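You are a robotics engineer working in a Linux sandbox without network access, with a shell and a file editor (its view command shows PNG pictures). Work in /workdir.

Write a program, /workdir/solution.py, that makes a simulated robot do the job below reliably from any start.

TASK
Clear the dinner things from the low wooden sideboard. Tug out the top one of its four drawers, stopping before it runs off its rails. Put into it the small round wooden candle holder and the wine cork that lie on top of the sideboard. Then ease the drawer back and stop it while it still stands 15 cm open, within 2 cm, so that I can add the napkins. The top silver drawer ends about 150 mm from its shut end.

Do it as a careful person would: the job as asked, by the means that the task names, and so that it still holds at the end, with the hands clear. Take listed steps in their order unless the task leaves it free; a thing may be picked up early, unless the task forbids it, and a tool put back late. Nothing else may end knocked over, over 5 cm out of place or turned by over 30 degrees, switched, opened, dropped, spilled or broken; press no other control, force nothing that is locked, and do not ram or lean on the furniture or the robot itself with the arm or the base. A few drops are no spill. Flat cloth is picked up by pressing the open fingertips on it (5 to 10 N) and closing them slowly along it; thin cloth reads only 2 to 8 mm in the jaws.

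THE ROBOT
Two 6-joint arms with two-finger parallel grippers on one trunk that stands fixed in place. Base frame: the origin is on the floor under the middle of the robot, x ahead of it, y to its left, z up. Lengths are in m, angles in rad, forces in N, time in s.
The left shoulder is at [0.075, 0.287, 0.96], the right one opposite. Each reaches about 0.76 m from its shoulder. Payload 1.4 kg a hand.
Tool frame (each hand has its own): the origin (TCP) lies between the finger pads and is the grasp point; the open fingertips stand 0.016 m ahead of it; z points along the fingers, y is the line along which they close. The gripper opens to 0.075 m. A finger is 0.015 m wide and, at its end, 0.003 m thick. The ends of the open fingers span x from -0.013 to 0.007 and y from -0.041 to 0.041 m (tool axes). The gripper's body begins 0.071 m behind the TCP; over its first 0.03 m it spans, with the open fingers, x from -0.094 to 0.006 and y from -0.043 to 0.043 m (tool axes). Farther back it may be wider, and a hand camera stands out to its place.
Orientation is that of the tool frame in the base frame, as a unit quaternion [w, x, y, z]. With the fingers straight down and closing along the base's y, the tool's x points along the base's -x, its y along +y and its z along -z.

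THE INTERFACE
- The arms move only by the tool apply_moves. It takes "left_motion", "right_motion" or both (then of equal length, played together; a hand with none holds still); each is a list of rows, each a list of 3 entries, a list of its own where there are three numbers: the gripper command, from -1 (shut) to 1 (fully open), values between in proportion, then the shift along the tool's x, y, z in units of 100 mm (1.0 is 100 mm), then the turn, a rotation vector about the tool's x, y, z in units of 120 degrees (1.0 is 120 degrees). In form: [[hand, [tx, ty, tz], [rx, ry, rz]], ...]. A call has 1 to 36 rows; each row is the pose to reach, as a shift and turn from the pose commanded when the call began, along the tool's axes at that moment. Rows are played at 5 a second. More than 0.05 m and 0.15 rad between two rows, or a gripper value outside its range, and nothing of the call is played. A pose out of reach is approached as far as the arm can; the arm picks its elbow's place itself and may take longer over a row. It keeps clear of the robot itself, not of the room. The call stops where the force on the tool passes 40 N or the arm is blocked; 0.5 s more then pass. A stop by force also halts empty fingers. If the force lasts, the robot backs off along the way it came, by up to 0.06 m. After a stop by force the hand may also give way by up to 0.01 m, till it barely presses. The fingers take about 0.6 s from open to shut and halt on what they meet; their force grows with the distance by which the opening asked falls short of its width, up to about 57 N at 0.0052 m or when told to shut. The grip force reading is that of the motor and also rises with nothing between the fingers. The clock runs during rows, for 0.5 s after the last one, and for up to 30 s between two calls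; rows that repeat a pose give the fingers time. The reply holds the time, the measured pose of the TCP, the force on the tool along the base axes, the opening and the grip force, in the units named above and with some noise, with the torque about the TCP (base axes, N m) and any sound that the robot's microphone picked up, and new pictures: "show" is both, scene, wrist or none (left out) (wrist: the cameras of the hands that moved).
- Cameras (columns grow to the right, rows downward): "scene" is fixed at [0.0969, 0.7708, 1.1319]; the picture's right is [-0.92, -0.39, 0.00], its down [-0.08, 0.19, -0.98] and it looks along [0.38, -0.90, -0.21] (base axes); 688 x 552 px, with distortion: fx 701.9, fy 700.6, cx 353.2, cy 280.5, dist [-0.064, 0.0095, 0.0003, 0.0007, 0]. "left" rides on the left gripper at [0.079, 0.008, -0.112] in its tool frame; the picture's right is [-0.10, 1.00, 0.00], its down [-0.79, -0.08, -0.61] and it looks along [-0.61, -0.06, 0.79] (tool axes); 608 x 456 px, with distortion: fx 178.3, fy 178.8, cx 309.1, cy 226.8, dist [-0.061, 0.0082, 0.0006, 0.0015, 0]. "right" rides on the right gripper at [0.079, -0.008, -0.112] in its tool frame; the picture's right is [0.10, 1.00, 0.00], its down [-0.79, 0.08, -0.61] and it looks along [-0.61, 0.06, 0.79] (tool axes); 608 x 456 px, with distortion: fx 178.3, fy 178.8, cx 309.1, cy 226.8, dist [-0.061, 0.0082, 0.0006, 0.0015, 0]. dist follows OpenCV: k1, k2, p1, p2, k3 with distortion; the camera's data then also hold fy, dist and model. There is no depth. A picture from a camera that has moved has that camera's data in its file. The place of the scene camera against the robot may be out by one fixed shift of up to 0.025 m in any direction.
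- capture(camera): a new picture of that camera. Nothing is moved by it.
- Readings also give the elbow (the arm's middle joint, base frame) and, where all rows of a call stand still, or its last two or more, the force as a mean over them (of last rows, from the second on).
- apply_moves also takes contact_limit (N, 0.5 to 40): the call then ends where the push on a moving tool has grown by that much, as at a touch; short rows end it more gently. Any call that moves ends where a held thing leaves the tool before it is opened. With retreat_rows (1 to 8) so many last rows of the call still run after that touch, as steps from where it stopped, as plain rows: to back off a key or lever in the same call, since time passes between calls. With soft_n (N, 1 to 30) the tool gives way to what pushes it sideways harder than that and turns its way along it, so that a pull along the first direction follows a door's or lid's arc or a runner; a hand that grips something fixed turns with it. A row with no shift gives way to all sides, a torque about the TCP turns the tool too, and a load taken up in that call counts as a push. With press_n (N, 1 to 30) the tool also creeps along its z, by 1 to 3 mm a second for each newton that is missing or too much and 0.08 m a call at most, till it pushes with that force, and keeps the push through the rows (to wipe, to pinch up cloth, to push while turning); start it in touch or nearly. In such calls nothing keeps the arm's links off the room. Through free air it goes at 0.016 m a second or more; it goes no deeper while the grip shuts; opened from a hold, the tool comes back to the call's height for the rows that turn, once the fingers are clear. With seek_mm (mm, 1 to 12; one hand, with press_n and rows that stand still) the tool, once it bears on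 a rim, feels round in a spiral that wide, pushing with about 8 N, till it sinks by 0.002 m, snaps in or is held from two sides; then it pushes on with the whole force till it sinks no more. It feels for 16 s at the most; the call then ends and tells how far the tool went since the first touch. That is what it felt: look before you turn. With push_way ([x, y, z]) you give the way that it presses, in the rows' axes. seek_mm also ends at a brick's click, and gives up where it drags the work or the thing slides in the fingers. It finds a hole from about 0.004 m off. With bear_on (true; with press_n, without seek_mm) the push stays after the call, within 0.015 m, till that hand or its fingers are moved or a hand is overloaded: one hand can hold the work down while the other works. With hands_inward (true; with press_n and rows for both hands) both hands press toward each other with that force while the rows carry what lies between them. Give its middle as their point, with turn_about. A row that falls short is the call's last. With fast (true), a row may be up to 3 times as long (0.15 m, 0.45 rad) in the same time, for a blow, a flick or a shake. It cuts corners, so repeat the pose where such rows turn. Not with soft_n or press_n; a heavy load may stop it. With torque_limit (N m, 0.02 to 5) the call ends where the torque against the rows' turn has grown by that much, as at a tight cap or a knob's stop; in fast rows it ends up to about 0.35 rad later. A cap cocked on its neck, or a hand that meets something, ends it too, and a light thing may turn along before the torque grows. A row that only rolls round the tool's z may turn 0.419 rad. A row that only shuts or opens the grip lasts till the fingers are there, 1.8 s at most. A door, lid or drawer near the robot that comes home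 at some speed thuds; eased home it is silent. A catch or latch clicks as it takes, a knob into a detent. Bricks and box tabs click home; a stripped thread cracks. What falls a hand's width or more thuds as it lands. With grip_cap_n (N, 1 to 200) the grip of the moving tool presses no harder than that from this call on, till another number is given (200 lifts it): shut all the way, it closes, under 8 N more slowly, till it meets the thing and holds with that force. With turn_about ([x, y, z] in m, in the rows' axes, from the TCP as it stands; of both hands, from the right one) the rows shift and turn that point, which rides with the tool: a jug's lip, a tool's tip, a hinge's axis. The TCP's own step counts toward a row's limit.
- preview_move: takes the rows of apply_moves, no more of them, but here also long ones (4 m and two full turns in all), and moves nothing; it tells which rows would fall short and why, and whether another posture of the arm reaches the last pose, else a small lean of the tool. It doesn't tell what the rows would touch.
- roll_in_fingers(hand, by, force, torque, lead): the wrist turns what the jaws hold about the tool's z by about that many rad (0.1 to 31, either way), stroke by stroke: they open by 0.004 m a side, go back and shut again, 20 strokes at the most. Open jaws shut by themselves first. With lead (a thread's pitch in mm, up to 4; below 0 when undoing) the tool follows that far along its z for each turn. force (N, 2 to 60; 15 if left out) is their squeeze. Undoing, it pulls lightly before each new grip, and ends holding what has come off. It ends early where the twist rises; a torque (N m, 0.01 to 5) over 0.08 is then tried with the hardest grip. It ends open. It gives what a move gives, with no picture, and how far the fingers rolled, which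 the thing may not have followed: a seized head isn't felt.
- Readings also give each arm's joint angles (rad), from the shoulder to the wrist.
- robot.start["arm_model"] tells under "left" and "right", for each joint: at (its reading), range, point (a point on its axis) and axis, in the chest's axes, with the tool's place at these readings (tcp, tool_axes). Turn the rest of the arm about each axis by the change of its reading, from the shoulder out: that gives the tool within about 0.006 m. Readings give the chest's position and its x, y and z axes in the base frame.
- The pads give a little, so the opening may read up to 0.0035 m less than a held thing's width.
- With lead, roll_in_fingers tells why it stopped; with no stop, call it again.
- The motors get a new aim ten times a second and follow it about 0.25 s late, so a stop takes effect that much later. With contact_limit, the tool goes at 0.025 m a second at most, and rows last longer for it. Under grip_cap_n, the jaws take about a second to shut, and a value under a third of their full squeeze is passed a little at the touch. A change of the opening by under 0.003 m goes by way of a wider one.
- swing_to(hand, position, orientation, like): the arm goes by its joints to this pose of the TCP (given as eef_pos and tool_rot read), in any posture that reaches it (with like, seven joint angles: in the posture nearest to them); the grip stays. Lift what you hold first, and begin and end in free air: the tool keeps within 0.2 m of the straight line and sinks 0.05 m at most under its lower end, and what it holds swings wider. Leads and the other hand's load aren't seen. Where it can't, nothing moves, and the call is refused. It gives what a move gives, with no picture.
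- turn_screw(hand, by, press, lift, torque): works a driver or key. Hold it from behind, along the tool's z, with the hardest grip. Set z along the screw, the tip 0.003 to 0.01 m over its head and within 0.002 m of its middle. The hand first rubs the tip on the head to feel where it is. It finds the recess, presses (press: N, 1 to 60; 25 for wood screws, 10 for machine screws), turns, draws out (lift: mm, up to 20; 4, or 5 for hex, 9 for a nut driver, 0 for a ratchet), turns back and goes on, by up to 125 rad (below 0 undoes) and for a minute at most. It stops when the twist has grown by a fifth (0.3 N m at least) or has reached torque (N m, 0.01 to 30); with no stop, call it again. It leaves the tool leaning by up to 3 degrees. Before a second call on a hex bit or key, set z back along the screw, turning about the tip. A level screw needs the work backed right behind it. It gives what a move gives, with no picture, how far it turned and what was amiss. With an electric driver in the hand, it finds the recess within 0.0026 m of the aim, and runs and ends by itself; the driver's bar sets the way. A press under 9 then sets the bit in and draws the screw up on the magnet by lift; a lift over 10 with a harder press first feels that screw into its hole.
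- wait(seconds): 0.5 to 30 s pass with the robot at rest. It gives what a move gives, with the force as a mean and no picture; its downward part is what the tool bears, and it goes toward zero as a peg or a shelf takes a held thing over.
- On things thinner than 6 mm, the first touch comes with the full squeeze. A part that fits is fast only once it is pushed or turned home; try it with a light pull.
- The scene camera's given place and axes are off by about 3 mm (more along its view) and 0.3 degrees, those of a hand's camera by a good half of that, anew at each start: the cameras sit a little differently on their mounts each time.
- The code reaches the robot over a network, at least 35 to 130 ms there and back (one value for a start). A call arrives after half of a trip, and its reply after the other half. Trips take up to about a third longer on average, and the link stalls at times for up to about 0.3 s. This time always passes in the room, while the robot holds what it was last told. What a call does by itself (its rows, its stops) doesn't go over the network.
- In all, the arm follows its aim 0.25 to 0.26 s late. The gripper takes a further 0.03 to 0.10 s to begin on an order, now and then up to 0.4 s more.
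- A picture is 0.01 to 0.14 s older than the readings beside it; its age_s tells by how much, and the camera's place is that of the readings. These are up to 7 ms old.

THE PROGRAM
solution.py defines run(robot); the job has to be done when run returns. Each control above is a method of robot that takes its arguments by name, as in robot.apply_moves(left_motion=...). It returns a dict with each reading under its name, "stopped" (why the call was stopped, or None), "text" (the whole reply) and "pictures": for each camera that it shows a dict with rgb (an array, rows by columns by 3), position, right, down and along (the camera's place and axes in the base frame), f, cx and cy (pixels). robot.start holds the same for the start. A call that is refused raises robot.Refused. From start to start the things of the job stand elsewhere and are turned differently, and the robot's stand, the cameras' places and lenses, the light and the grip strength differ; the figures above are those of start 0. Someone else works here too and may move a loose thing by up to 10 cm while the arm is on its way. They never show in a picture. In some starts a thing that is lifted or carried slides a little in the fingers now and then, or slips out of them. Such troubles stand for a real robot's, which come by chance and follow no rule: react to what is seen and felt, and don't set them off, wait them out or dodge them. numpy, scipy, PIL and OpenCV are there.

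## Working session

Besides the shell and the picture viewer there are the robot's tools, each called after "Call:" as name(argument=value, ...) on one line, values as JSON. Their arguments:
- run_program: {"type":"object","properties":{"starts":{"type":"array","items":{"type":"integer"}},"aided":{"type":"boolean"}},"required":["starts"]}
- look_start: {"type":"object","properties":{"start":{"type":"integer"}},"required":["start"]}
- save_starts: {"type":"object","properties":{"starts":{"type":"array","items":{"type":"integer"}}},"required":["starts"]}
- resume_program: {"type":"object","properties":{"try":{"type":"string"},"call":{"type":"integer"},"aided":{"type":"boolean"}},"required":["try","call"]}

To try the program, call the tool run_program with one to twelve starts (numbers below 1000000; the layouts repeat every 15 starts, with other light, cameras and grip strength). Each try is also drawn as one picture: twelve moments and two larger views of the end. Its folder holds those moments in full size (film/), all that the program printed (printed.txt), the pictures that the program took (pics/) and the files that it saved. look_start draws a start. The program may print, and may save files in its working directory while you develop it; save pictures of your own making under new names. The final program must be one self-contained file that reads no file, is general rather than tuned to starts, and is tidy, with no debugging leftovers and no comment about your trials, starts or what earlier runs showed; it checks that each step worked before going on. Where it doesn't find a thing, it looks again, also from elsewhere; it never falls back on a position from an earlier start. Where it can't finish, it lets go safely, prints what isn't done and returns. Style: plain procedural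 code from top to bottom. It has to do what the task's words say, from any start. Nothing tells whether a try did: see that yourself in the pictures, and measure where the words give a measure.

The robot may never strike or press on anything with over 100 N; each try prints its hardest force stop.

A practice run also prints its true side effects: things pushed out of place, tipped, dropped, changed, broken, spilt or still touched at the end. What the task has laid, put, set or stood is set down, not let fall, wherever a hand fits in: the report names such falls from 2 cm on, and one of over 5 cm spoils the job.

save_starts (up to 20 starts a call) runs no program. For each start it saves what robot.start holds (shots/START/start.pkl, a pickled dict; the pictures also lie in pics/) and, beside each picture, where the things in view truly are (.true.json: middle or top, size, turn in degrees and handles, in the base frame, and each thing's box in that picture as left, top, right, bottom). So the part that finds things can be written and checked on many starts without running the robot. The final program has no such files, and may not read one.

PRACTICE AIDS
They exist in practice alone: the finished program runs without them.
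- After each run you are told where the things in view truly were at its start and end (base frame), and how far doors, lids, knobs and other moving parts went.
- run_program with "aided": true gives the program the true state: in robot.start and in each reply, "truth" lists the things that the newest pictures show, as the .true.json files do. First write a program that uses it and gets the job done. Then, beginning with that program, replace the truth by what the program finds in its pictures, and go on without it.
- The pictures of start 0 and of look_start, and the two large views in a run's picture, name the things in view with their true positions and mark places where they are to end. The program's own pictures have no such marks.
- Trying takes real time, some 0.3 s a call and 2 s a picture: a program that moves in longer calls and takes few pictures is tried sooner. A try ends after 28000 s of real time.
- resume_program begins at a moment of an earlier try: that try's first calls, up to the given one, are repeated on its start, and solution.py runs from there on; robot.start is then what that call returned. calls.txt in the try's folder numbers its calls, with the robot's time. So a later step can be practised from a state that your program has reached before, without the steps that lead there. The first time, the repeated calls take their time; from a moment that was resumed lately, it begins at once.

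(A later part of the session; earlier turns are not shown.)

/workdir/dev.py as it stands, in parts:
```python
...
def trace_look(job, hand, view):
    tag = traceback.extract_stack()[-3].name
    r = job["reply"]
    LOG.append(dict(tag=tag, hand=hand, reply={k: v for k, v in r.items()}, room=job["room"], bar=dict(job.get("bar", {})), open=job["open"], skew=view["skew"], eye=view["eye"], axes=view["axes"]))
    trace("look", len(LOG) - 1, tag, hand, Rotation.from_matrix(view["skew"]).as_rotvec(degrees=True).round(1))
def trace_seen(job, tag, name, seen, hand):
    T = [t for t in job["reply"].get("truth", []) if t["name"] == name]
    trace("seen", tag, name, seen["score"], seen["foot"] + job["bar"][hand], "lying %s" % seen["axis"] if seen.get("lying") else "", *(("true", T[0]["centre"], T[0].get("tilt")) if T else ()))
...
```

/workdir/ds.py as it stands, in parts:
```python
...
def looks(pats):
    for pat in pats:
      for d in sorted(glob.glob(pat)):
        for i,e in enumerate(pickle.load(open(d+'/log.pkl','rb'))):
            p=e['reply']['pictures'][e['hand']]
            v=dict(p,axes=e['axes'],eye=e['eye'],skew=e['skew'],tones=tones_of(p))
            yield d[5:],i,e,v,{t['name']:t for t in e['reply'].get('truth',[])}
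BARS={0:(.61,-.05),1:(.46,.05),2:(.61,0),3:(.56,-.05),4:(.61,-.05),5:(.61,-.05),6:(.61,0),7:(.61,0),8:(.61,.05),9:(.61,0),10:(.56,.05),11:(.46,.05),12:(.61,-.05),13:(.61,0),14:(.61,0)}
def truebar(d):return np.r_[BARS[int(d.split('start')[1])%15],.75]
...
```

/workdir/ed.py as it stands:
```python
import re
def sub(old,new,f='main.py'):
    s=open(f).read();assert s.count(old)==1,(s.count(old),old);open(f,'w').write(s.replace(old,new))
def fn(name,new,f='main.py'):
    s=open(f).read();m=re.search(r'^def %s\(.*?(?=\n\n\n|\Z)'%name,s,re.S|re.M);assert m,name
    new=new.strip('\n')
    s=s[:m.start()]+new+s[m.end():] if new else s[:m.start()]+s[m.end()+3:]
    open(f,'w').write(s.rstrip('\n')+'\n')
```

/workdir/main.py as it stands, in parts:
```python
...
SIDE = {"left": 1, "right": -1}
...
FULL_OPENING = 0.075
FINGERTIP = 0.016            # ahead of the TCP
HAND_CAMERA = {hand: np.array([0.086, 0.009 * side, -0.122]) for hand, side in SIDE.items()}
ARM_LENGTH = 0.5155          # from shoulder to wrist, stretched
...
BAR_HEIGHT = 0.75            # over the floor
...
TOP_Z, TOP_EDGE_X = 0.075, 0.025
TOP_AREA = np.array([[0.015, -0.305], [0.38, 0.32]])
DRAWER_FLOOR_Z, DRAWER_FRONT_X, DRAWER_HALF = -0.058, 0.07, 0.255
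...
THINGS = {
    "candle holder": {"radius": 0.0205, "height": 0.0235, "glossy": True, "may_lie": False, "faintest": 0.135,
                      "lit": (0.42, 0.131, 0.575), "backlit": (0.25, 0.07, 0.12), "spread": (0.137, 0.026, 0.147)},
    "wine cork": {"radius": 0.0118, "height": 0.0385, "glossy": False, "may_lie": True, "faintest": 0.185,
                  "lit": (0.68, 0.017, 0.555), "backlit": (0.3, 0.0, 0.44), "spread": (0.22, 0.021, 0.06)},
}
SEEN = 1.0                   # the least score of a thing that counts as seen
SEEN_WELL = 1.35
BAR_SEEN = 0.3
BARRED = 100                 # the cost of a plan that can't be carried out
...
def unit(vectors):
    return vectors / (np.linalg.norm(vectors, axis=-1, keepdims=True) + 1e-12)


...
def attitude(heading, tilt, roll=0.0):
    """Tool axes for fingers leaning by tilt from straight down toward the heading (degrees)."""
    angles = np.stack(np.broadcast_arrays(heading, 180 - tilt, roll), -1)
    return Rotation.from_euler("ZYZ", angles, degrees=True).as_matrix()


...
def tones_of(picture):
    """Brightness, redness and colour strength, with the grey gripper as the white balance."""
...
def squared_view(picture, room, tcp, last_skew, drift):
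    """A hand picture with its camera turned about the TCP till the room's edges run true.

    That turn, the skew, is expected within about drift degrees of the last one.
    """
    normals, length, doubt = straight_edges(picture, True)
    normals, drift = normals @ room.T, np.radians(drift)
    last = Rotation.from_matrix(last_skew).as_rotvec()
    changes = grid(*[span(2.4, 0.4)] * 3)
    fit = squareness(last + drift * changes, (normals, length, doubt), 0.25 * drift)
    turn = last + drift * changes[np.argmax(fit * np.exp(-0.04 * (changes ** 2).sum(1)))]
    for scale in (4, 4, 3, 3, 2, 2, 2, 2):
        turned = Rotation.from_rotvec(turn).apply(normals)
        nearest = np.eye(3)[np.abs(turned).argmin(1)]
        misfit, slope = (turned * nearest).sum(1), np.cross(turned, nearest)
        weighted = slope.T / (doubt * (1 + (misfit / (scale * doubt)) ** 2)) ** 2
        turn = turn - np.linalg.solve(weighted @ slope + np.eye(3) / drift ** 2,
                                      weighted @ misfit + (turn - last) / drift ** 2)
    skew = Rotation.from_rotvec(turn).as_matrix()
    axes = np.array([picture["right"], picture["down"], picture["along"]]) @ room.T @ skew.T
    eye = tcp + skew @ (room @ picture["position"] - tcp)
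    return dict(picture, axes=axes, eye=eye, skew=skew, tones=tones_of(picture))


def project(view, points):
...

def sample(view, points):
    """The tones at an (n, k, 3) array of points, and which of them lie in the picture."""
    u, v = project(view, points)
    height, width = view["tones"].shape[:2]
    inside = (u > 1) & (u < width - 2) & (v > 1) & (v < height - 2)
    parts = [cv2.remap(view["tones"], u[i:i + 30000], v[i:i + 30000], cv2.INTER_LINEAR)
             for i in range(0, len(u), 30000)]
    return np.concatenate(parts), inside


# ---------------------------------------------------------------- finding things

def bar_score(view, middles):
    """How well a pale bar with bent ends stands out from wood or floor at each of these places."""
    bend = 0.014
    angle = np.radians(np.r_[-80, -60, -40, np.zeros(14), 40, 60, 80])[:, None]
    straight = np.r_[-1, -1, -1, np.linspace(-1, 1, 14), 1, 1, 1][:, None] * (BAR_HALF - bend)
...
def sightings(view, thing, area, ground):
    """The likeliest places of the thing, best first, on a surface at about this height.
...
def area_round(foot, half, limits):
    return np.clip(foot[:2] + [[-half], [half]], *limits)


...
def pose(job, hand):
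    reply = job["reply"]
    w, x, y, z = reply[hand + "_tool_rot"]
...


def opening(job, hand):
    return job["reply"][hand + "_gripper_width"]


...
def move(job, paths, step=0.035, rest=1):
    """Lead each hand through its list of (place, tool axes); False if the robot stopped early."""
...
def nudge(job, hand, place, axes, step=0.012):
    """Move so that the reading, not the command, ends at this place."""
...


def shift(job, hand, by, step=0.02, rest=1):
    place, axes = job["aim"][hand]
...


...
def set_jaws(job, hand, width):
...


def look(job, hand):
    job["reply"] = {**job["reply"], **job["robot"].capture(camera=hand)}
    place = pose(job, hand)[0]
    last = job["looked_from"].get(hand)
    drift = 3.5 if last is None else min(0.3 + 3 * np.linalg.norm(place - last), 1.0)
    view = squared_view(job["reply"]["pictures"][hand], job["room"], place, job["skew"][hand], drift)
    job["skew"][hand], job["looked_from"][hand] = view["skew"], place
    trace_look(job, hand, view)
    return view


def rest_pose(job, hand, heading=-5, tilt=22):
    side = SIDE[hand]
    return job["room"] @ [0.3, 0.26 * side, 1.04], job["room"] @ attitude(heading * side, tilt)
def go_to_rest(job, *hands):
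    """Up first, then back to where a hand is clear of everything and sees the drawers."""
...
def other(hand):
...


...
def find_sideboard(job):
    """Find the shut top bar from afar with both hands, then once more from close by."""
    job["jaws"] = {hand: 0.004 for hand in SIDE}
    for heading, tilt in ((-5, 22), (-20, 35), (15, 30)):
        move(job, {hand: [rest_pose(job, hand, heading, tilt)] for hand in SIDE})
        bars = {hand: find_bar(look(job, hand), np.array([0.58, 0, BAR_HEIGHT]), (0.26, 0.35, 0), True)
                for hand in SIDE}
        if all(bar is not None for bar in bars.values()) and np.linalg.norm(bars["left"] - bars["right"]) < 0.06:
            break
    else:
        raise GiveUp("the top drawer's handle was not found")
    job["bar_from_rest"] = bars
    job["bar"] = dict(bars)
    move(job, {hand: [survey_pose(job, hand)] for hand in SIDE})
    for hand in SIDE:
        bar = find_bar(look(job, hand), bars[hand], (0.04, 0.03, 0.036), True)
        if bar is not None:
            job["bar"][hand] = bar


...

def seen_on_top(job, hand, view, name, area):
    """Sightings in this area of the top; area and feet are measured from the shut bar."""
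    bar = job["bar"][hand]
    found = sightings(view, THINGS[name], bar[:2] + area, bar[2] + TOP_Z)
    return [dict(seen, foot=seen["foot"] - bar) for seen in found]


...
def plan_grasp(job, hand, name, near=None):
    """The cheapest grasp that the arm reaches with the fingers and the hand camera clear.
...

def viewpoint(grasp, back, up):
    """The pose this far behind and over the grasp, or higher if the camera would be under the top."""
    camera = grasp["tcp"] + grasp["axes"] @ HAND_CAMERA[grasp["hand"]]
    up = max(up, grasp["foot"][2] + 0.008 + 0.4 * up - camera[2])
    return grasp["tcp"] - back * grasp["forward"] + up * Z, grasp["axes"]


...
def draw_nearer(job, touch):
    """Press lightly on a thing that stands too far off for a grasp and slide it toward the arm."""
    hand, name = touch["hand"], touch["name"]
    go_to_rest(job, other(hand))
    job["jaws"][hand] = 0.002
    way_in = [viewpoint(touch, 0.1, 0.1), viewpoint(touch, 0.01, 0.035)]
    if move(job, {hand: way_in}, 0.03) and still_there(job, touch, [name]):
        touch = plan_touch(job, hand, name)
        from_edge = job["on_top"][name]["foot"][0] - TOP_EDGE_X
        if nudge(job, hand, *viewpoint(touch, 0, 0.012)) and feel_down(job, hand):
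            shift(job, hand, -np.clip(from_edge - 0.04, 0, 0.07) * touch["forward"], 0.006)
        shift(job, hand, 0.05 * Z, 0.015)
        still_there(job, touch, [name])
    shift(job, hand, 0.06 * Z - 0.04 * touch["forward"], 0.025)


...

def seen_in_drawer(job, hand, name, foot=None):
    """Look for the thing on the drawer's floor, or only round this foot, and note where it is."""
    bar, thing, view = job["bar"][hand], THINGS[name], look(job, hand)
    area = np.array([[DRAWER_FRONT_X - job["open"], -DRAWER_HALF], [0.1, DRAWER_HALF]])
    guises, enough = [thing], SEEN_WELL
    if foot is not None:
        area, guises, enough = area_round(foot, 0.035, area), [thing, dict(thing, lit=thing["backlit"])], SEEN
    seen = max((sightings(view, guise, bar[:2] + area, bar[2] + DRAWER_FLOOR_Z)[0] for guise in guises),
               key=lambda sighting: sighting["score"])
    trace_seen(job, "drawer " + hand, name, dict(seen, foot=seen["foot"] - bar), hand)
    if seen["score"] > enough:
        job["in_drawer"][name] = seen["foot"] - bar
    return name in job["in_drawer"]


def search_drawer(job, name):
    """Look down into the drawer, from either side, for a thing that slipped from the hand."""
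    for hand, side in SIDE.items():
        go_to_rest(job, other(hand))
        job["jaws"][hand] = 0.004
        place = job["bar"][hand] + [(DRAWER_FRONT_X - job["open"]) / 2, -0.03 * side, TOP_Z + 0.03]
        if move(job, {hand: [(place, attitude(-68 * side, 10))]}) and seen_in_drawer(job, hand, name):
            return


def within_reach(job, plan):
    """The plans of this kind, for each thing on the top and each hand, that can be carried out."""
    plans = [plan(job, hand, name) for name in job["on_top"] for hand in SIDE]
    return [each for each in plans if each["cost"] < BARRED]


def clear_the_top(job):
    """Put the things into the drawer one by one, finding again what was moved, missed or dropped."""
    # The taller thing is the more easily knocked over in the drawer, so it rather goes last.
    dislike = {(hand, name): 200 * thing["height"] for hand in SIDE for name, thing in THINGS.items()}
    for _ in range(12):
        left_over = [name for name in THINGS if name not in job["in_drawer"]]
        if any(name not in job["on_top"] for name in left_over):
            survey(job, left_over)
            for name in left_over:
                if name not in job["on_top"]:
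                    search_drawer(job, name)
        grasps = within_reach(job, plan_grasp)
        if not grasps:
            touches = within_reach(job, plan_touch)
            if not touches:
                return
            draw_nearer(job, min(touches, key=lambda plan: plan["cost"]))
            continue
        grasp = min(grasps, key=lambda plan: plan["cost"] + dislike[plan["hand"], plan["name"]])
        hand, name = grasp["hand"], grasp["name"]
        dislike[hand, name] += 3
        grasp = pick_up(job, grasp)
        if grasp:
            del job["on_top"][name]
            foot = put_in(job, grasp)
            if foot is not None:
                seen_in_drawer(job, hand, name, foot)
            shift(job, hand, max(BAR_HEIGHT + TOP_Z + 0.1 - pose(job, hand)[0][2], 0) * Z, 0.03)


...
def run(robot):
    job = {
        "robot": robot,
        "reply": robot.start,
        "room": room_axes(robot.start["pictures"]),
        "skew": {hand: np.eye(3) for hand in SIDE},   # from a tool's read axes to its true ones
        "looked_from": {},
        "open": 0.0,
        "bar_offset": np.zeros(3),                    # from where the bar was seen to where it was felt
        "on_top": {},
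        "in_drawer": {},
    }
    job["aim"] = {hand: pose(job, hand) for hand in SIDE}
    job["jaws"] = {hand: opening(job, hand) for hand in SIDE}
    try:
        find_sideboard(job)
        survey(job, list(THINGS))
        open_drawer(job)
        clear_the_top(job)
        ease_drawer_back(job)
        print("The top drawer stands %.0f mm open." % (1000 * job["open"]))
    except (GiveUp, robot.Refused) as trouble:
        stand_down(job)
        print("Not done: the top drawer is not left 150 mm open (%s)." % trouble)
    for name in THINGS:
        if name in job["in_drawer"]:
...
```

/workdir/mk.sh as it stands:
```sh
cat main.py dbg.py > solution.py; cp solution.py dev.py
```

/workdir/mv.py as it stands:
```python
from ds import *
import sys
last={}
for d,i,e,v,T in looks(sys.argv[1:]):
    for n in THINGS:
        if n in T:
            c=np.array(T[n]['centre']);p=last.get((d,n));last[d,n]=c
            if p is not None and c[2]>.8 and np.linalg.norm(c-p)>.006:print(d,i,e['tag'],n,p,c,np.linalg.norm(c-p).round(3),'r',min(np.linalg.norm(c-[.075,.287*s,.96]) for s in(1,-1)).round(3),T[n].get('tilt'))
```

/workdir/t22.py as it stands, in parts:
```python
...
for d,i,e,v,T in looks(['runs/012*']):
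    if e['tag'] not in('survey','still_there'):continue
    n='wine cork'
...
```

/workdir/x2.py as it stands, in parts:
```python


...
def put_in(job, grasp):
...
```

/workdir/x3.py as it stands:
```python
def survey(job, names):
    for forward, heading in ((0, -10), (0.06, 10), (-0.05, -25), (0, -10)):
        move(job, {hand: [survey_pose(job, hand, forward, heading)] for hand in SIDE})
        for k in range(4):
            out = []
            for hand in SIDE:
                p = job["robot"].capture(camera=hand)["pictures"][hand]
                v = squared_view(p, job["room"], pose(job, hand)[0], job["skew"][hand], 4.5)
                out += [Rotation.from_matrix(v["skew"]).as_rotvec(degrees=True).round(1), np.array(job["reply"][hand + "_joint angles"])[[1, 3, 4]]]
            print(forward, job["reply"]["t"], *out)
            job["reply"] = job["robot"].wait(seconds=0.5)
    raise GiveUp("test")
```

```bash
cd /workdir && cat > e12.py <<'EOF'
from ed import *
sub('''HAND_CAMERA =''','''FINGER = np.array([[0.003, 0.001, 0.015], [0.01, 0.024, -0.068], [-0.03, 0.001, -0.075]])   # from its pad's plane
HAND_CAMERA =''')
sub('''    return dict(picture, axes=axes, eye=eye, skew=skew, tones=tones_of(picture))
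''','''    clear = np.pad(np.ones(np.subtract(picture["rgb"].shape[:2], 4), np.uint8), 2)
    return dict(picture, axes=axes, eye=eye, skew=skew, tones=tones_of(picture), clear=clear)
''')
fn('sample','''
def sample(view, points):
    """The tones at an (n, k, 3) array of points, and which of them are in clear view."""
    u, v = project(view, points)
    parts = [cv2.remap(view["tones"], u[i:i + 30000], v[i:i + 30000], cv2.INTER_LINEAR)
             for i in range(0, len(u), 30000)]
    height, width = view["clear"].shape
    clear = view["clear"][np.clip(v + 0.5, 0, height - 1).astype(int), np.clip(u + 0.5, 0, width - 1).astype(int)]
    return np.concatenate(parts), clear > 0


def blank_fingers(view, tcp, axes, width):
    for side in (-1, 1):
        corners = tcp + ((FINGER + width / 2 * Y) * [1, side, 1]) @ axes.T
        cv2.fillConvexPoly(view["clear"], np.stack(project(view, corners), 1).round().astype(np.int32), 0)
''')
fn('look','''
def look(job, hand):
    """Let the soft wrist come to rest, then take a picture and square it."""
    job["reply"] = {**job["robot"].wait(seconds=0.9), **job["robot"].capture(camera=hand)}
    place, axes = pose(job, hand)
    last = job["looked_from"].get(hand)
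    drift = 3.5 if last is None else min(0.3 + 3 * np.linalg.norm(place - last), 1.0)
    view = squared_view(job["reply"]["pictures"][hand], job["room"], place, job["skew"][hand], drift)
    blank_fingers(view, place, view["skew"] @ axes, opening(job, hand))
    job["skew"][hand], job["looked_from"][hand] = view["skew"], place
    trace_look(job, hand, view)
    return view
''')
fn('survey_pose','''
def survey_pose(job, hand, tilt, heading=-10, forward=0.0):
    """A pose over the sideboard's edge; whatever the tilt, the camera is at about the same height."""
    bar = job["bar"][hand]
    height = BAR_HEIGHT + TOP_Z + 0.04 + 0.002 * tilt
    place = np.array([bar[0] - 0.01 + forward, bar[1] / 2 + 0.15 * SIDE[hand], height])
    return place, attitude(heading * SIDE[hand], tilt)
''')
sub('''[survey_pose(job, hand)] for hand in SIDE})
    for hand in SIDE:
        bar =''','''[survey_pose(job, hand, 36)] for hand in SIDE})
    for hand in SIDE:
        bar =''')
fn('seen_on_top','''
def seen_from_bar(job, hand, view, thing, area, level=TOP_Z):
    """Sightings as above, but with the area, its level and the feet measured from the shut bar."""
    bar = job["bar"][hand]
    found = sightings(view, thing, bar[:2] + area, bar[2] + level)
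    return [dict(seen, foot=seen["foot"] - bar, ray=unit(seen["foot"] - view["eye"])) for seen in found]


def seen_by_both(job, views, thing, area, level):
    """The best sighting that both hands bear out, placed where their lines of sight cross."""
    pairs = []
    for hand in SIDE:
        for first in seen_from_bar(job, hand, views[hand], thing, area, level)[:3]:
            nearby = area_round(first["foot"], 0.02, area)
            second = seen_from_bar(job, other(hand), views[other(hand)], thing, nearby, level)[0]
            weights = [np.eye(3) - 0.9 * np.outer(seen["ray"], seen["ray"]) for seen in (first, second)]
            foot = np.linalg.solve(sum(weights), weights[0] @ first["foot"] + weights[1] @ second["foot"])
            pairs.append(dict(first, foot=foot, score=first["score"] ** 0.55 * second["score"] ** 0.45))
    return max(pairs, key=lambda seen: seen["score"])


def drawer_area(job):
    return np.array([[DRAWER_FRONT_X - job["open"], -DRAWER_HALF], [0.1, DRAWER_HALF]])
''')
fn('survey','''
def survey(job):
    """Look with both hands for what is not yet in the drawer, from elsewhere too if need be.

    A thing that slipped from a hand may have landed in the drawer, so it is looked for there too.
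    """
    job["on_top"] = {}
    for tilt, heading, forward in ((50, -10, 0), (46, -25, -0.05), (52, 10, 0.06)):
        best = {name: job["on_top"].get(name, {"score": SEEN})["score"] for name in THINGS}
        names = [name for name in THINGS if name not in job["in_drawer"] and best[name] < SEEN_WELL]
        if not names:
            return
        job["jaws"] = {hand: 0.004 for hand in SIDE}
        move(job, {hand: [survey_pose(job, hand, tilt, heading, forward)] for hand in SIDE})
        views = {hand: look(job, hand) for hand in SIDE}
        for name in names:
            seen = seen_by_both(job, views, THINGS[name], TOP_AREA, TOP_Z)
            trace_seen(job, "survey top", name, seen, "right")
            if seen["score"] > best[name]:
                job["on_top"][name] = seen
            if name in job["lifted"]:
                fallen = seen_by_both(job, views, THINGS[name], drawer_area(job), DRAWER_FLOOR_Z)
                trace_seen(job, "survey drawer", name, fallen, "right")
                if fallen["score"] > max(seen["score"], SEEN_WELL):
                    job["in_drawer"][name] = fallen["foot"]
                    job["on_top"].pop(name, None)
''')
fn('still_there','''
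def still_there(job, plan, names):
    """Note where the reaching hand now sees these things; False if the one it is after has gone."""
    hand, view, before = plan["hand"], look(job, plan["hand"]), dict(job["on_top"])

    def unmoved(seen, name):
        return seen["lying"] == before[name]["lying"] and np.linalg.norm(seen["foot"] - before[name]["foot"]) < 0.03

    for name in names:
        found = seen_from_bar(job, hand, view, THINGS[name], area_round(before[name]["foot"], 0.13, TOP_AREA))
        seen = max(found, key=lambda each: each["score"] * (1.25 if unmoved(each, name) else 1))
        trace_seen(job, "close " + hand, name, seen, hand)
        if seen["score"] > (SEEN if name == plan["name"] else SEEN_WELL):
            job["on_top"][name] = seen
        elif name == plan["name"]:
            job["on_top"] = {}
            return False
    return unmoved(job["on_top"][plan["name"]], plan["name"])
''')
fn('pick_up','''
def close_in(job, grasp):
    """Go toward the thing look by look; the grasp as last planned, or None if it no longer fits."""
    hand, name = grasp["hand"], grasp["name"]
    way_in = [viewpoint(grasp, 0.1, 0.1), viewpoint(grasp, 0.045, 0.042)]
    if not (move(job, {hand: way_in}, 0.03) and still_there(job, grasp, list(job["on_top"]))):
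        return None
    grasp = plan_grasp(job, hand, name, grasp["axes"])
    if grasp["cost"] >= BARRED:
        return None
    if not (nudge(job, hand, *viewpoint(grasp, 0.012, 0.008)) and still_there(job, grasp, [name])):
        return None
    grasp = plan_grasp(job, hand, name, grasp["axes"])
    return grasp if grasp["cost"] < BARRED else None


def pick_up(job, plan):
    """Grip the thing; the grasp as made, or None."""
    hand = plan["hand"]
    go_to_rest(job, other(hand))
    job["jaws"][hand] = FULL_OPENING
    grasp = close_in(job, plan)
    if grasp:
        for _ in range(3):
            off = grasp["tcp"] - pose(job, hand)[0]
            if np.linalg.norm(off) < 0.004 or not nudge(job, hand, grasp["tcp"], grasp["axes"], 0.008):
                break
        set_jaws(job, hand, 0)
        if abs(opening(job, hand) - grasp["width"]) < 0.007:
            place, axes = pose(job, hand)
            return dict(grasp, tcp=place, axes=job["skew"][hand] @ axes)
        set_jaws(job, hand, FULL_OPENING)
    shift(job, hand, 0.1 * Z - 0.04 * plan["forward"], 0.025)
    return None
''')
sub('''and still_there(job, touch, [name]):
        touch =''','''and still_there(job, touch, [name]) and not best_plan(job, plan_grasp):
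        touch =''')
fn('seen_in_drawer','''
def check_in_drawer(job, hand, name, foot):
    """Look for the thing where it was set down, in full light or in shade, and note it if it is there."""
    thing, view, area = THINGS[name], look(job, hand), area_round(foot, 0.035, drawer_area(job))
    seen = max((seen_from_bar(job, hand, view, guise, area, DRAWER_FLOOR_Z)[0]
                for guise in (thing, dict(thing, lit=thing["backlit"]))), key=lambda each: each["score"])
    trace_seen(job, "drawer " + hand, name, seen, hand)
    if seen["score"] > SEEN_AS_EXPECTED:
        job["in_drawer"][name] = seen["foot"]
''')
fn('search_drawer','')
fn('within_reach','')
sub('''def viewpoint(''','''def best_plan(job, planner):
    """Of this planner's plans for each hand and each thing on the top, the best, or None.

    What has come to nothing grows dearer. A tall thing topples easily in the drawer, so it rather goes last.
    """
    plans = [planner(job, hand, name) for name in job["on_top"] for hand in SIDE]
    for plan in plans:
        plan["cost"] += 4 * job["in_vain"].count((planner, plan["hand"], plan["name"])) ** 3
    return min((plan for plan in plans if plan["cost"] < BARRED), default=None,
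               key=lambda plan: plan["cost"] + 200 * THINGS[plan["name"]]["height"])


def viewpoint(''')
fn('clear_the_top','''
def clear_the_top(job):
    """Put the things into the drawer one by one, finding again what was moved, missed or dropped."""
    for _ in range(14):
        if not best_plan(job, plan_grasp) and not best_plan(job, plan_touch):
            survey(job)
        plan = best_plan(job, plan_grasp)
        if not plan:
            plan = best_plan(job, plan_touch)
            if not plan:
                return
            draw_nearer(job, plan)
            continue
        hand, name = plan["hand"], plan["name"]
        grasp = pick_up(job, plan)
        if not grasp:
            job["in_vain"].append((plan_grasp, hand, name))
            continue
        job["lifted"].add(name)
        job["on_top"], job["in_vain"] = {}, []
        foot = put_in(job, grasp)
        if foot is not None:
            check_in_drawer(job, hand, name, foot)
        shift(job, hand, max(BAR_HEIGHT + TOP_Z + 0.1 - pose(job, hand)[0][2], 0) * Z, 0.03)
''')
sub('''            shift(job, hand, -np.clip(from_edge - 0.04, 0, 0.07) * touch["forward"], 0.006)
''','''            shift(job, hand, -np.clip(from_edge - 0.04, 0, 0.07) * touch["forward"], 0.006)
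            job["in_vain"] = []
''')
sub('''        survey(job, list(THINGS))
''','')
sub('''        "on_top": {},
''','''        "on_top": {},
        "in_vain": [],
        "lifted": set(),
''')
sub('''SEEN = 1.0                   # the least score of a thing that counts as seen
SEEN_WELL = 1.35
''','''# The least scores for a thing to count as seen: just where it was put, somewhere, and beyond doubt.
SEEN_AS_EXPECTED, SEEN, SEEN_WELL = 0.85, 1.0, 1.35
''')
EOF
python e12.py && sh mk.sh && python - <<'EOF'
s=open('ds.py').read()
s=s.replace("tones=tones_of(p))\n","tones=tones_of(p),clear=np.pad(np.ones(np.subtract(p['rgb'].shape[:2],4),np.uint8),2))\n            tcp,ax=pose(e,e['hand']);blank_fingers(v,tcp,e['skew']@ax,opening(e,e['hand']))\n")
open('ds.py','w').write(s)
EOF
cat > t29.py <<'EOF'
from ds import *
import sys,time
from multiprocessing import Pool
def one(run):
    out=[];V={};TT={}
    for d,i,e,v,T in looks([run]):
        TT.update(T)
        if e['tag']!='survey' or i>45:continue
        V[e['hand']]=v
        if e['hand']=='left':continue
        line=f"{d} {i}"
        for n,th in THINGS.items():
            c=np.array(TT[n]['centre'])-truebar(d);line+=' | '+n[0]+(' top' if c[2]>0 else ' drw')
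            for a,l in((TOP_AREA,TOP_Z),(drawer_area(e),DRAWER_FLOOR_Z))[:1+(e['open']>0)]:
                s=seen_by_both(e,V,th,a,l);er=np.linalg.norm((s['foot']-c)[:2])
                line+=' %.2f%s(%s)'%(s['score'],'L'*s['lying'],'%d'%(er*1000) if er<.04 else 'x')
        out.append(line)
    return out
if __name__=='__main__':
    for o in Pool(4).map(one,[d for p in sys.argv[1:] for d in sorted(glob.glob(p))]):print('\n'.join(o))
EOF
python t29.py 'runs/012*' 'runs/011*'
```

```text
012_start61 5 | c top 2.38(4) | w top 2.03(3)
012_start61 10 | c drw 0.85(x) 0.86(x) | w top 2.10(6) 0.30(x)
012_start61 12 | c drw 0.69(x) 0.17(x) | w top 2.14(4) 0.38L(x)
012_start61 14 | c drw 0.64(x) 3.45(4) | w top 1.56L(5) 0.23L(x)
012_start61 19 | c drw 0.89(x) 0.96(x) | w top 1.31L(5) 0.27L(x)
012_start62 5 | c top 2.02(3) | w top 2.05(2)
012_start62 10 | c drw 0.96(x) 0.81(x) | w top 2.22(5) 0.53L(x)
012_start62 12 | c drw 0.63(x) 0.19(x) | w top 1.01(x) 0.33L(x)
012_start62 14 | c drw 1.23(x) 3.28(31) | w top 0.64(34) 0.27(x)
012_start62 17 | c drw 1.00(x) 0.67(x) | w top 2.18(2) 0.56L(x)
012_start62 19 | c drw 0.55(x) 0.10(x) | w top 1.37L(19) 0.33(x)
012_start62 21 | c drw 1.16(x) 2.30(39) | w top 0.98(x) 0.22L(x)
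012_start62 24 | c drw 0.91(x) 0.64(x) | w top 2.08(2) 0.57L(x)
012_start62 26 | c drw 0.62(x) 0.08(x) | w top 1.31L(19) 0.32(x)
012_start62 28 | c drw 1.20(x) 2.87(29) | w top 1.03(x) 0.17L(x)
012_start62 31 | c drw 0.80(x) 0.77(x) | w top 2.06(1) 0.53L(x)
012_start62 33 | c drw 0.57(x) 0.10(x) | w top 1.35L(20) 0.33(x)
012_start62 35 | c drw 1.26(x) 1.97(x) | w top 0.52(x) 0.35(x)
012_start62 39 | c drw 0.91(x) 0.75(x) | w top 1.73L(4) 0.58L(x)
012_start62 41 | c drw 0.52(x) 0.08(x) | w top 1.05L(24) 0.32L(x)
012_start62 43 | c drw 1.23(x) 1.31(x) | w top 0.61L(x) 0.29L(x)
012_start63 5 | c top 2.33(3) | w top 1.91(3)
012_start63 10 | c drw 0.85(x) 0.70(x) | w top 1.77(7) 0.68L(x)
012_start63 12 | c drw 0.76(x) 0.19(x) | w top 2.10(3) 0.24(x)
012_start63 14 | c drw 0.79(x) 3.21(4) | w top 0.96(3) 0.55L(x)
012_start63 19 | c drw 0.85(x) 0.78(x) | w top 1.91(5) 0.79(x)
012_start66 5 | c top 1.99(4) | w top 1.36(3)
012_start66 10 | c drw 0.89(x) 0.80(x) | w top 1.37(9) 0.48L(x)
012_start66 12 | c drw 0.43(x) 0.00(x) | w top 0.84(6) 0.20(14)
012_start66 14 | c drw 0.39(x) 0.14(x) | w top 0.30L(x) 0.10(x)
012_start66 20 | c drw 0.94(x) 0.80(x) | w top 2.05(5) 0.48L(x)
012_start66 22 | c drw 0.00(x) 0.05(x) | w top 0.44L(x) 0.58L(x)
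012_start66 24 | c drw 0.70(x) 0.47(x) | w top 0.85(18) 0.13(x)
012_start66 32 | c drw 0.90(x) 0.63(x) | w drw 0.43L(x) 0.33(x)
012_start66 34 | c drw 0.51(x) 0.05(x) | w drw 0.41(x) 0.21(x)
012_start66 36 | c drw 0.93(x) 0.43(x) | w drw 0.46(x) 0.94(x)
012_start67 5 | c top 1.78(3) | w top 2.00(4)
012_start67 10 | c drw 0.97(x) 0.69(x) | w top 1.86(5) 0.38(x)
012_start67 12 | c drw 0.80(x) 0.10(x) | w top 2.16(1) 0.26L(x)
012_start67 14 | c drw 0.79(x) 3.51(4) | w top 1.65(6) 0.46L(x)
012_start67 19 | c drw 1.05(x) 0.74(x) | w top 1.66L(9) 0.47(x)
012_start72 5 | c top 2.15(1) | w top 1.86(4)
012_start72 10 | c drw 0.92(x) 1.00(x) | w top 1.97(10) 0.87L(x)
012_start72 12 | c drw 1.11(x) 0.17(x) | w top 1.98(10) 0.17(x)
012_start72 15 | c drw 1.00(x) 1.14(x) | w top 1.97(9) 0.70(x)
012_start72 18 | c drw 0.98(x) 0.93(x) | w top 1.98(7) 0.78L(x)
012_start72 20 | c drw 1.08(x) 0.21(x) | w top 1.90(8) 0.19(x)
012_start72 24 | c drw 1.01(x) 1.13(x) | w top 1.39(6) 0.67(x)
012_start72 27 | c drw 0.93(x) 1.12(x) | w top 1.55L(6) 0.80L(x)
012_start72 29 | c drw 0.93(x) 0.22(x) | w top 1.62L(11) 0.17(x)
012_start72 31 | c drw 0.73(x) 3.98(1) | w top 1.36L(5) 0.44(x)
011_start45 5 | c top 1.70(4) | w top 1.28(2)
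011_start46 5 | c top 2.82(3) | w top 2.09(1)
011_start47 5 | c top 1.94(2) | w top 2.26(1)
011_start48 5 | c top 2.09(2) | w top 1.57(6)
011_start49 5 | c top 1.73(6) | w top 2.01(2)
011_start50 5 | c top 1.82(2) | w top 1.90(3)
011_start51 5 | c top 2.01(0) | w top 1.53(4)
011_start52 5 | c top 1.81(4) | w top 2.00(4)
011_start53 5 | c top 1.87(3) | w top 1.86(6)
011_start54 5 | c top 1.62(1) | w top 1.63(3)
011_start58 5 | c top 1.95(3) | w top 1.84(2)
011_start59 5 | c top 1.63(0) | w top 1.73(2)
```

```bash
cd /workdir && python - <<'EOF'
from ed import *
sub('"faintest": 0.135','"faintest": 0.145')
sub('(46, -25, -0.05)','(45, -20, -0.11)')
EOF
sh mk.sh; python t29.py 'runs/00[789]*' 'runs/010*' | awk '{printf "%s %s %s; ",substr($1,10),$6,$10}'; cat main.py dbg.py x2.py > solution.py
```

```text
1 2.54(3) 2.15(1); 12 2.00(1) 2.14(3); 10 1.39(2) 1.97(2); 11 1.80(7) 1.87(3); 13 1.51(4) 1.88(4); 14 1.59(2) 1.76(3); 2 1.70(0) 2.08(2); 3 2.14(4) 1.47(2); 4 1.73(3) 1.90(5); 5 1.64(5) 1.46(3); 6 1.61(2) 1.54(2); 7 1.72(2) 1.88(2); 8 1.69(1) 1.91(6); 9 1.65(7) 1.69(6); 9 1.95(5) drw; 9 1.75(8) drw; 9 1.56(4) drw; 9 1.72(5) drw; 9 1.88(8) drw; 9 1.88(6) drw; 9 1.80(7) drw; 16 2.46(0) 2.15(1); 17 1.75(2) 2.11(2); 18 1.99(10) 1.43(12); 21 1.73(5) 1.35(3); 22 1.71(3) 1.91(5); 23 1.65(0) 1.66(3); 24 1.41(1) 1.85(3); 26 1.66(5) 1.83(4); 27 1.83(2) 2.22(4); 9 1.81(4) 1.75(6); 31 2.56(1) 2.32(3); 34 1.59(7) 1.92(3); 39 1.70(3) 1.81(5); 42 1.75(2) 2.01(4); 
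```

Call:
run_program(starts=[62,66,72,71,68,75], aided=true)

```text
start 62: the program ran to its end; ended at 274 s after 159 calls; force stops 0; side effects: candle holder was dropped, not set down; candle holder was let fall 13 cm into its place; picture: runs/014_start62/film.png
truly, at the start (base frame, m): top silver drawer middle [0.786, 0.0, 0.707], slid to 0.0 (shut 0.0, open 0.31); candle holder middle [0.668, -0.071, 0.838], turned 23.0 degrees; wine cork middle [0.753, 0.069, 0.845], turned 88.0 degrees
truly, at the end (base frame, m): top silver drawer middle [0.639, 0.0, 0.707], slid to 0.147 (shut 0.0, open 0.31); candle holder middle [0.674, -0.072, 0.713], turned -142.0 degrees; top silver drawer compartment top [0.696, 0.0, 0.692], turned 0.0 degrees; wine cork middle [0.825, 0.038, 0.837], turned 150.0 degrees
truly, parts that move: top silver drawer slides from 0 (shut) to 310 (open) mm: 0 at the start, 0 to 256.9 on the way, 147 at the end; third silver drawer slides from 0 (shut) to 310 (open) mm: 0 at the start, 0 to 0 on the way, 0 at the end; second silver drawer slides from 0 (shut) to 310 (open) mm: 0 at the start, 0 to 0 on the way, 0 at the end
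The top drawer stands 143 mm open.
The candle holder is in the drawer.
Not done: the wine cork is still on the sideboard.

start 66: the program ran to its end; ended at 204 s after 121 calls; force stops 0; side effects: candle holder was dropped, not set down; candle holder was let fall 14 cm into its place; picture: runs/014_start66/film.png
truly, at the start (base frame, m): top silver drawer middle [0.786, 0.0, 0.707], slid to 0.0 (shut 0.0, open 0.31); candle holder middle [0.721, 0.013, 0.838], turned 35.0 degrees; wine cork middle [0.71, 0.14, 0.845], turned -160.0 degrees
truly, at the end (base frame, m): top silver drawer middle [0.638, 0.0, 0.707], slid to 0.1481 (shut 0.0, open 0.31); candle holder middle [0.609, 0.134, 0.708], turned -33.0 degrees; top silver drawer compartment top [0.695, 0.0, 0.692], turned 0.0 degrees; wine cork middle [0.634, -0.075, 0.712], turned 148.0 degrees
truly, parts that move: top silver drawer slides from 0 (shut) to 310 (open) mm: 0 at the start, 0 to 257.2 on the way, 148.1 at the end; third silver drawer slides from 0 (shut) to 310 (open) mm: 0 at the start, 0 to 0 on the way, 0 at the end; second silver drawer slides from 0 (shut) to 310 (open) mm: 0 at the start, 0 to 0 on the way, 0 at the end
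The top drawer stands 144 mm open.
The candle holder is in the drawer.
The wine cork is in the drawer.

start 72: the program ran to its end; ended at 284 s after 152 calls; force stops 0; side effects: candle holder was dropped, not set down; candle holder was let fall 13 cm into its place; picture: runs/014_start72/film.png
truly, at the start (base frame, m): top silver drawer middle [0.786, -0.05, 0.707], slid to 0.0 (shut 0.0, open 0.31); candle holder middle [0.718, -0.074, 0.838], turned 107.0 degrees; wine cork middle [0.754, 0.013, 0.845], turned 108.0 degrees
truly, at the end (base frame, m): top silver drawer middle [0.639, -0.05, 0.707], slid to 0.1466 (shut 0.0, open 0.31); candle holder middle [0.636, -0.11, 0.706], turned 157.0 degrees; top silver drawer compartment top [0.696, -0.05, 0.692], turned 0.0 degrees; wine cork middle [0.761, 0.006, 0.837], turned 111.0 degrees
truly, parts that move: top silver drawer slides from 0 (shut) to 310 (open) mm: 0 at the start, 0 to 256 on the way, 146.6 at the end; third silver drawer slides from 0 (shut) to 310 (open) mm: 0 at the start, 0 to 0 on the way, 0 at the end; second silver drawer slides from 0 (shut) to 310 (open) mm: 0 at the start, 0 to 0 on the way, 0 at the end
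The top drawer stands 143 mm open.
The candle holder is in the drawer.
Not done: the wine cork is still on the sideboard.

start 71: the program ran to its end; ended at 198 s after 118 calls; force stops 0; side effects: candle holder was dropped, not set down; candle holder was let fall 14 cm into its place; picture: runs/014_start71/film.png
truly, at the start (base frame, m): top silver drawer middle [0.636, 0.05, 0.707], slid to 0.0 (shut 0.0, open 0.31); candle holder middle [0.603, -0.18, 0.838], turned -21.0 degrees; wine cork middle [0.67, 0.067, 0.845], turned 172.0 degrees
truly, at the end (base frame, m): top silver drawer middle [0.489, 0.05, 0.707], slid to 0.1468 (shut 0.0, open 0.31); candle holder middle [0.438, -0.017, 0.705], turned 29.0 degrees; top silver drawer compartment top [0.546, 0.05, 0.692], turned 0.0 degrees; wine cork middle [0.471, 0.041, 0.712], turned 125.0 degrees; fork middle [0.486, 0.244, 0.693], turned 0.0 degrees; fork middle [0.486, 0.287, 0.693], turned -2.0 degrees; fork middle [0.486, 0.204, 0.693], turned -1.0 degrees; spoon middle [0.486, -0.157, 0.695], turned -1.0 degrees; fork middle [0.486, 0.161, 0.693], turned -1.0 degrees; fork middle [0.486, 0.118, 0.693], turned 0.0 degrees; spoon middle [0.486, -0.103, 0.695], turned -2.0 degrees; spoon middle [0.486, 0.068, 0.695], turned -1.0 degrees
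truly, parts that move: top silver drawer slides from 0 (shut) to 310 (open) mm: 0 at the start, 0 to 205.1 on the way, 146.8 at the end; third silver drawer slides from 0 (shut) to 310 (open) mm: 0 at the start, 0 to 0 on the way, 0 at the end; second silver drawer slides from 0 (shut) to 310 (open) mm: 0 at the start, 0 to 0 on the way, 0 at the end
The top drawer stands 147 mm open.
The candle holder is in the drawer.
The wine cork is in the drawer.

start 68: the program ran to its end; ended at 381 s after 258 calls; force stops 1, the hardest at 40 N; side effects: none; picture: runs/014_start68/film.png
truly, at the start (base frame, m): top silver drawer middle [0.786, 0.05, 0.707], slid to 0.0 (shut 0.0, open 0.31); candle holder middle [0.745, -0.118, 0.838], turned 164.0 degrees; wine cork middle [0.734, 0.215, 0.845], turned -84.0 degrees
truly, at the end (base frame, m): top silver drawer middle [0.638, 0.05, 0.707], slid to 0.1477 (shut 0.0, open 0.31); candle holder middle [0.824, -0.113, 0.838], turned 169.0 degrees; top silver drawer compartment top [0.695, 0.05, 0.692], turned 0.0 degrees; wine cork middle [0.637, 0.045, 0.712], turned -154.0 degrees
truly, parts that move: top silver drawer slides from 0 (shut) to 310 (open) mm: 0 at the start, 0 to 258.4 on the way, 147.7 at the end; third silver drawer slides from 0 (shut) to 310 (open) mm: 0 at the start, 0 to 0 on the way, 0 at the end; second silver drawer slides from 0 (shut) to 310 (open) mm: 0 at the start, 0 to 0 on the way, 0 at the end
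The top drawer stands 149 mm open.
Not done: the candle holder is still on the sideboard.
The wine cork is in the drawer.

start 75: the program ran to its end; ended at 166 s after 95 calls; force stops 0; side effects: candle holder was dropped, not set down; wine cork was dropped, not set down; candle holder was let fall 12 cm into its place; wine cork was let fall 12 cm into its place; picture: runs/014_start75/film.png
truly, at the start (base frame, m): top silver drawer middle [0.786, -0.05, 0.707], slid to 0.0 (shut 0.0, open 0.31); candle holder middle [0.735, -0.165, 0.838], turned -88.0 degrees; wine cork middle [0.66, -0.002, 0.845], turned -127.0 degrees
truly, at the end (base frame, m): top silver drawer middle [0.639, -0.05, 0.707], slid to 0.1471 (shut 0.0, open 0.31); candle holder middle [0.58, -0.114, 0.713], turned 142.0 degrees; top silver drawer compartment top [0.696, -0.05, 0.692], turned 0.0 degrees; wine cork middle [0.719, -0.059, 0.705], turned -90.0 degrees
truly, parts that move: top silver drawer slides from 0 (shut) to 310 (open) mm: 0 at the start, 0 to 258.4 on the way, 147.1 at the end; third silver drawer slides from 0 (shut) to 310 (open) mm: 0 at the start, 0 to 0 on the way, 0 at the end; second silver drawer slides from 0 (shut) to 310 (open) mm: 0 at the start, 0 to 0 on the way, 0 at the end
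The top drawer stands 144 mm open.
The candle holder is in the drawer.
The wine cork is in the drawer.
```

```bash
cd /workdir && python mv.py runs/014_start68; sed -n '/look 5/,$p' runs/014_start68/log.txt | awk '!/^(plan|touch)/ || !s[$0]++' | grep -v "^look" | cut -c1-150 | awk '/candle holder|!!/ {print; n=(/touch/)?9:0; next} n>0 {print; n--}' | head -80
```

```text
014_start68 7 still_there candle holder [ 0.745 -0.118  0.838] [ 0.833 -0.11   0.838] 0.088 r 0.788 0
014_start68 10 survey wine cork [0.734 0.215 0.845] [0.722 0.207 0.845] 0.014 r 0.662 0
seen survey top candle holder 1.492 [ 0.743 -0.108  0.838]  true [ 0.745 -0.118  0.838] 0
plan left candle holder cost 321.8 swing 10 tilt 80 roll -5 tip 0.013 past 0.003 cam 0.004 spare -0.028
plan right candle holder cost 1.1 swing -10 tilt 56 roll 0 tip 0.009 past 0.014 cam 0.018 spare 0.006
seen close right candle holder 2.953 [ 0.826 -0.102  0.841]  true [ 0.833 -0.11   0.838] 0
plan left candle holder cost 1328.4 swing -5 tilt 78 roll 5 tip 0.013 past 0.003 cam -0.057 spare -0.096
plan right candle holder cost 505.1 swing 0 tilt 68 roll -5 tip 0.013 past 0.003 cam -0.028 spare -0.028
seen close left candle holder 3.218 [ 0.828 -0.092  0.826]  true [ 0.833 -0.11   0.838] 0
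seen survey top candle holder 2.611 [ 0.83  -0.1    0.839]  true [ 0.833 -0.11   0.838] 0
plan left candle holder cost 1374.9 swing -5 tilt 80 roll 5 tip 0.013 past 0.003 cam -0.062 spare -0.097
plan right candle holder cost 531.6 swing 0 tilt 68 roll -5 tip 0.013 past 0.003 cam -0.028 spare -0.033
seen close left candle holder 3.829 [ 0.829 -0.101  0.829]  true [ 0.833 -0.11   0.838] 0
seen survey top candle holder 2.633 [ 0.829 -0.101  0.84 ]  true [ 0.833 -0.11   0.838] 0
plan left candle holder cost 1359.6 swing -5 tilt 80 roll 5 tip 0.013 past 0.003 cam -0.062 spare -0.096
plan right candle holder cost 522.0 swing 0 tilt 68 roll -5 tip 0.013 past 0.003 cam -0.028 spare -0.031
touch left candle holder cost 633.9 swing 10 tilt 70 roll -90 past -0.6 spare -0.079
touch right candle holder cost 10.8 swing -15 tilt 70 roll 90 past -0.3 spare 0.000
   144.1 l [0.298 0.262 1.04 ] lag [ 1 -1  0] F [ 0.7 -1.   0.1] w 0.005  
   148.2 r [ 0.798 -0.104  0.91 ] lag [0 0 6] F [-19.2  -4.1   0.5] w 0.003  
seen close right candle holder 1.523 [ 0.822 -0.094  0.844]  true [ 0.833 -0.11   0.838] 0
plan left candle holder cost 1224.9 swing 5 tilt 80 roll -5 tip 0.013 past 0.003 cam -0.059 spare -0.088
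plan right candle holder cost 498.9 swing 0 tilt 68 roll -5 tip 0.013 past 0.003 cam -0.028 spare -0.027
touch right candle holder cost 7.3 swing -15 tilt 70 roll 90 past -0.3 spare 0.005
   151.4 r [ 0.801 -0.097  0.883] lag [ 1 -1 10] F [-11.5  -3.3   2.4] w 0.003  
   152.6 r [ 0.802 -0.097  0.878] lag [ 2  0 10] F [-10.   -1.9   1. ] w 0.003  
   153.7 r [ 0.803 -0.096  0.876] lag [ 3  0 13] F [-6.5 -1.7  1.8] w 0.003  
   154.8 r [ 0.804 -0.096  0.875] lag [ 3  1 18] F [2.4 0.1 1.6] w 0.003  
   156.0 r [ 0.804 -0.096  0.875] lag [ 3  0 22] F [-8.9 -1.7  3.4] w 0.003  
   159.1 r [ 0.737 -0.114  0.86 ] lag [4 1 7] F [ 6.8  1.7 -1.3] w 0.003  
   160.7 r [ 0.734 -0.114  0.897] lag [ 1  0 -6] F [ 0.4 -0.5 -0.7] w 0.003  
seen close right candle holder 1.495 [ 0.822 -0.096  0.843]  true [ 0.833 -0.11   0.838] 0
plan left candle holder cost 1236.2 swing 5 tilt 80 roll -5 tip 0.013 past 0.003 cam -0.059 spare -0.089
plan right candle holder cost 498.0 swing 0 tilt 68 roll -5 tip 0.013 past 0.003 cam -0.028 spare -0.026
touch left candle holder cost 541.0 swing 10 tilt 70 roll -90 past -0.6 spare -0.071
touch right candle holder cost 7.2 swing -15 tilt 70 roll 90 past -0.3 spare 0.005
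   165.4 r [ 0.789 -0.099  0.912] lag [-3  0  4] F [-13.6  -4.6   0.7] w 0.003  
seen close right candle holder 1.425 [ 0.83  -0.097  0.838]  true [ 0.833 -0.11   0.838] 0
plan left candle holder cost 1356.3 swing -5 tilt 80 roll 5 tip 0.013 past 0.003 cam -0.062 spare -0.096
plan right candle holder cost 533.6 swing 0 tilt 68 roll -5 tip 0.013 past 0.003 cam -0.028 spare -0.033
touch right candle holder cost 12.2 swing -15 tilt 70 roll 90 past -0.6 spare 0.004
   168.8 r [ 0.81  -0.097  0.909] lag [ 4  3 36] F [-9.4 -3.1  2.7] w 0.002  
   170.0 r [ 0.806 -0.099  0.876] lag [0 2 8] F [-8.  -1.3  1.9] w 0.003  
   171.1 r [ 0.806 -0.099  0.875] lag [ 0  2 12] F [-7.3 -1.4  2.3] w 0.003  
   172.3 r [ 0.808 -0.098  0.875] lag [ 2  2 17] F [-10.6  -2.6   3.6] w 0.003  
   175.4 r [ 0.739 -0.117  0.851] lag [ 1  1 -8] F [ 9.1  2.2 -3.2] w 0.003  
   177.0 r [ 0.739 -0.117  0.902] lag [ 1  1 -6] F [ 6.   0.5 -2.6] w 0.003  
seen close right candle holder 1.781 [ 0.823 -0.097  0.843]  true [ 0.833 -0.11   0.838] 0
plan left candle holder cost 1265.5 swing 5 tilt 80 roll -5 tip 0.013 past 0.003 cam -0.060 spare -0.090
plan right candle holder cost 500.8 swing 0 tilt 68 roll -5 tip 0.013 past 0.003 cam -0.028 spare -0.027
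touch left candle holder cost 559.1 swing 10 tilt 70 roll -90 past -0.6 spare -0.072
touch right candle holder cost 7.5 swing -15 tilt 70 roll 90 past -0.3 spare 0.005
   181.7 r [ 0.792 -0.102  0.91 ] lag [-1 -1  3] F [-16.9  -4.    0.9] w 0.003  
seen close right candle holder 1.28 [ 0.823 -0.095  0.843]  true [ 0.833 -0.11   0.838] 0
plan left candle holder cost 1247.9 swing 5 tilt 80 roll -5 tip 0.013 past 0.003 cam -0.060 spare -0.089
plan right candle holder cost 503.5 swing 0 tilt 68 roll -5 tip 0.013 past 0.003 cam -0.028 spare -0.028
touch right candle holder cost 7.7 swing -15 tilt 70 roll 90 past -0.3 spare 0.004
   184.9 r [ 0.803 -0.097  0.884] lag [ 1 -2 10] F [-12.5  -4.4   2.3] w 0.003  
   186.1 r [ 0.803 -0.097  0.88 ] lag [ 2 -2 11] F [-3.8 -1.1  1.7] w 0.003  
   187.2 r [ 0.803 -0.097  0.876] lag [ 2 -1 12] F [-6.8 -1.7  1.1] w 0.003  
   188.4 r [ 0.804 -0.097  0.876] lag [ 2 -1 17] F [3.9 0.  0.7] w 0.003  
   189.5 r [ 0.805 -0.096  0.875] lag [ 3 -1 21] F [-8.6 -1.6  3. ] w 0.003  
   192.7 r [ 0.737 -0.115  0.859] lag [ 3 -1  5] F [ 5.   1.3 -1.1] w 0.003  
   194.2 r [ 0.734 -0.116  0.896] lag [ 0 -2 -8] F [ 3.2  1.5 -1.7] w 0.003  
seen close right candle holder 1.702 [ 0.824 -0.095  0.842]  true [ 0.832 -0.11   0.838] 0
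plan left candle holder cost 1254.6 swing 5 tilt 80 roll -5 tip 0.013 past 0.003 cam -0.060 spare -0.090
plan right candle holder cost 505.2 swing 0 tilt 68 roll -5 tip 0.013 past 0.003 cam -0.028 spare -0.028
touch left candle holder cost 549.6 swing 10 tilt 70 roll -90 past -0.6 spare -0.071
touch right candle holder cost 8.0 swing -15 tilt 70 roll 90 past -0.3 spare 0.004
   199.0 r [ 0.792 -0.101  0.905] lag [-1 -2  0] F [-15.7  -3.9   0.6] w 0.003  
seen close right candle holder 1.445 [ 0.83  -0.098  0.839]  true [ 0.832 -0.11   0.838] 0
plan left candle holder cost 1352.8 swing -5 tilt 80 roll 5 tip 0.013 past 0.003 cam -0.062 spare -0.095
plan right candle holder cost 530.5 swing 0 tilt 68 roll -5 tip 0.013 past 0.003 cam -0.028 spare -0.033
touch right candle holder cost 11.9 swing -15 tilt 70 roll 90 past -0.6 spare 0.005
   202.2 r [ 0.803 -0.099  0.88 ] lag [ 0 -1  6] F [-14.1  -3.5   1.9] w 0.003  
   203.3 r [ 0.803 -0.099  0.876] lag [1 0 7] F [4.4 0.1 0.2] w 0.003  
   204.5 r [ 0.803 -0.098  0.876] lag [ 0  1 12] F [-7.3 -1.6  2. ] w 0.003  
   205.6 r [ 0.804 -0.099  0.875] lag [ 2  0 16] F [-1.7 -0.4  1.9] w 0.003  
   208.8 r [ 0.737 -0.116  0.858] lag [ 2  0 -1] F [ 7.2  1.3 -2.5] w 0.003  
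   210.3 r [ 0.735 -0.116  0.903] lag [ 0  1 -6] F [ 6.8  2.1 -4.2] w 0.003  
seen close right candle holder 1.513 [ 0.823 -0.096  0.842]  true [ 0.831 -0.11   0.838] 0
plan left candle holder cost 1243.8 swing 5 tilt 80 roll -5 tip 0.013 past 0.003 cam -0.059 spare -0.089
```

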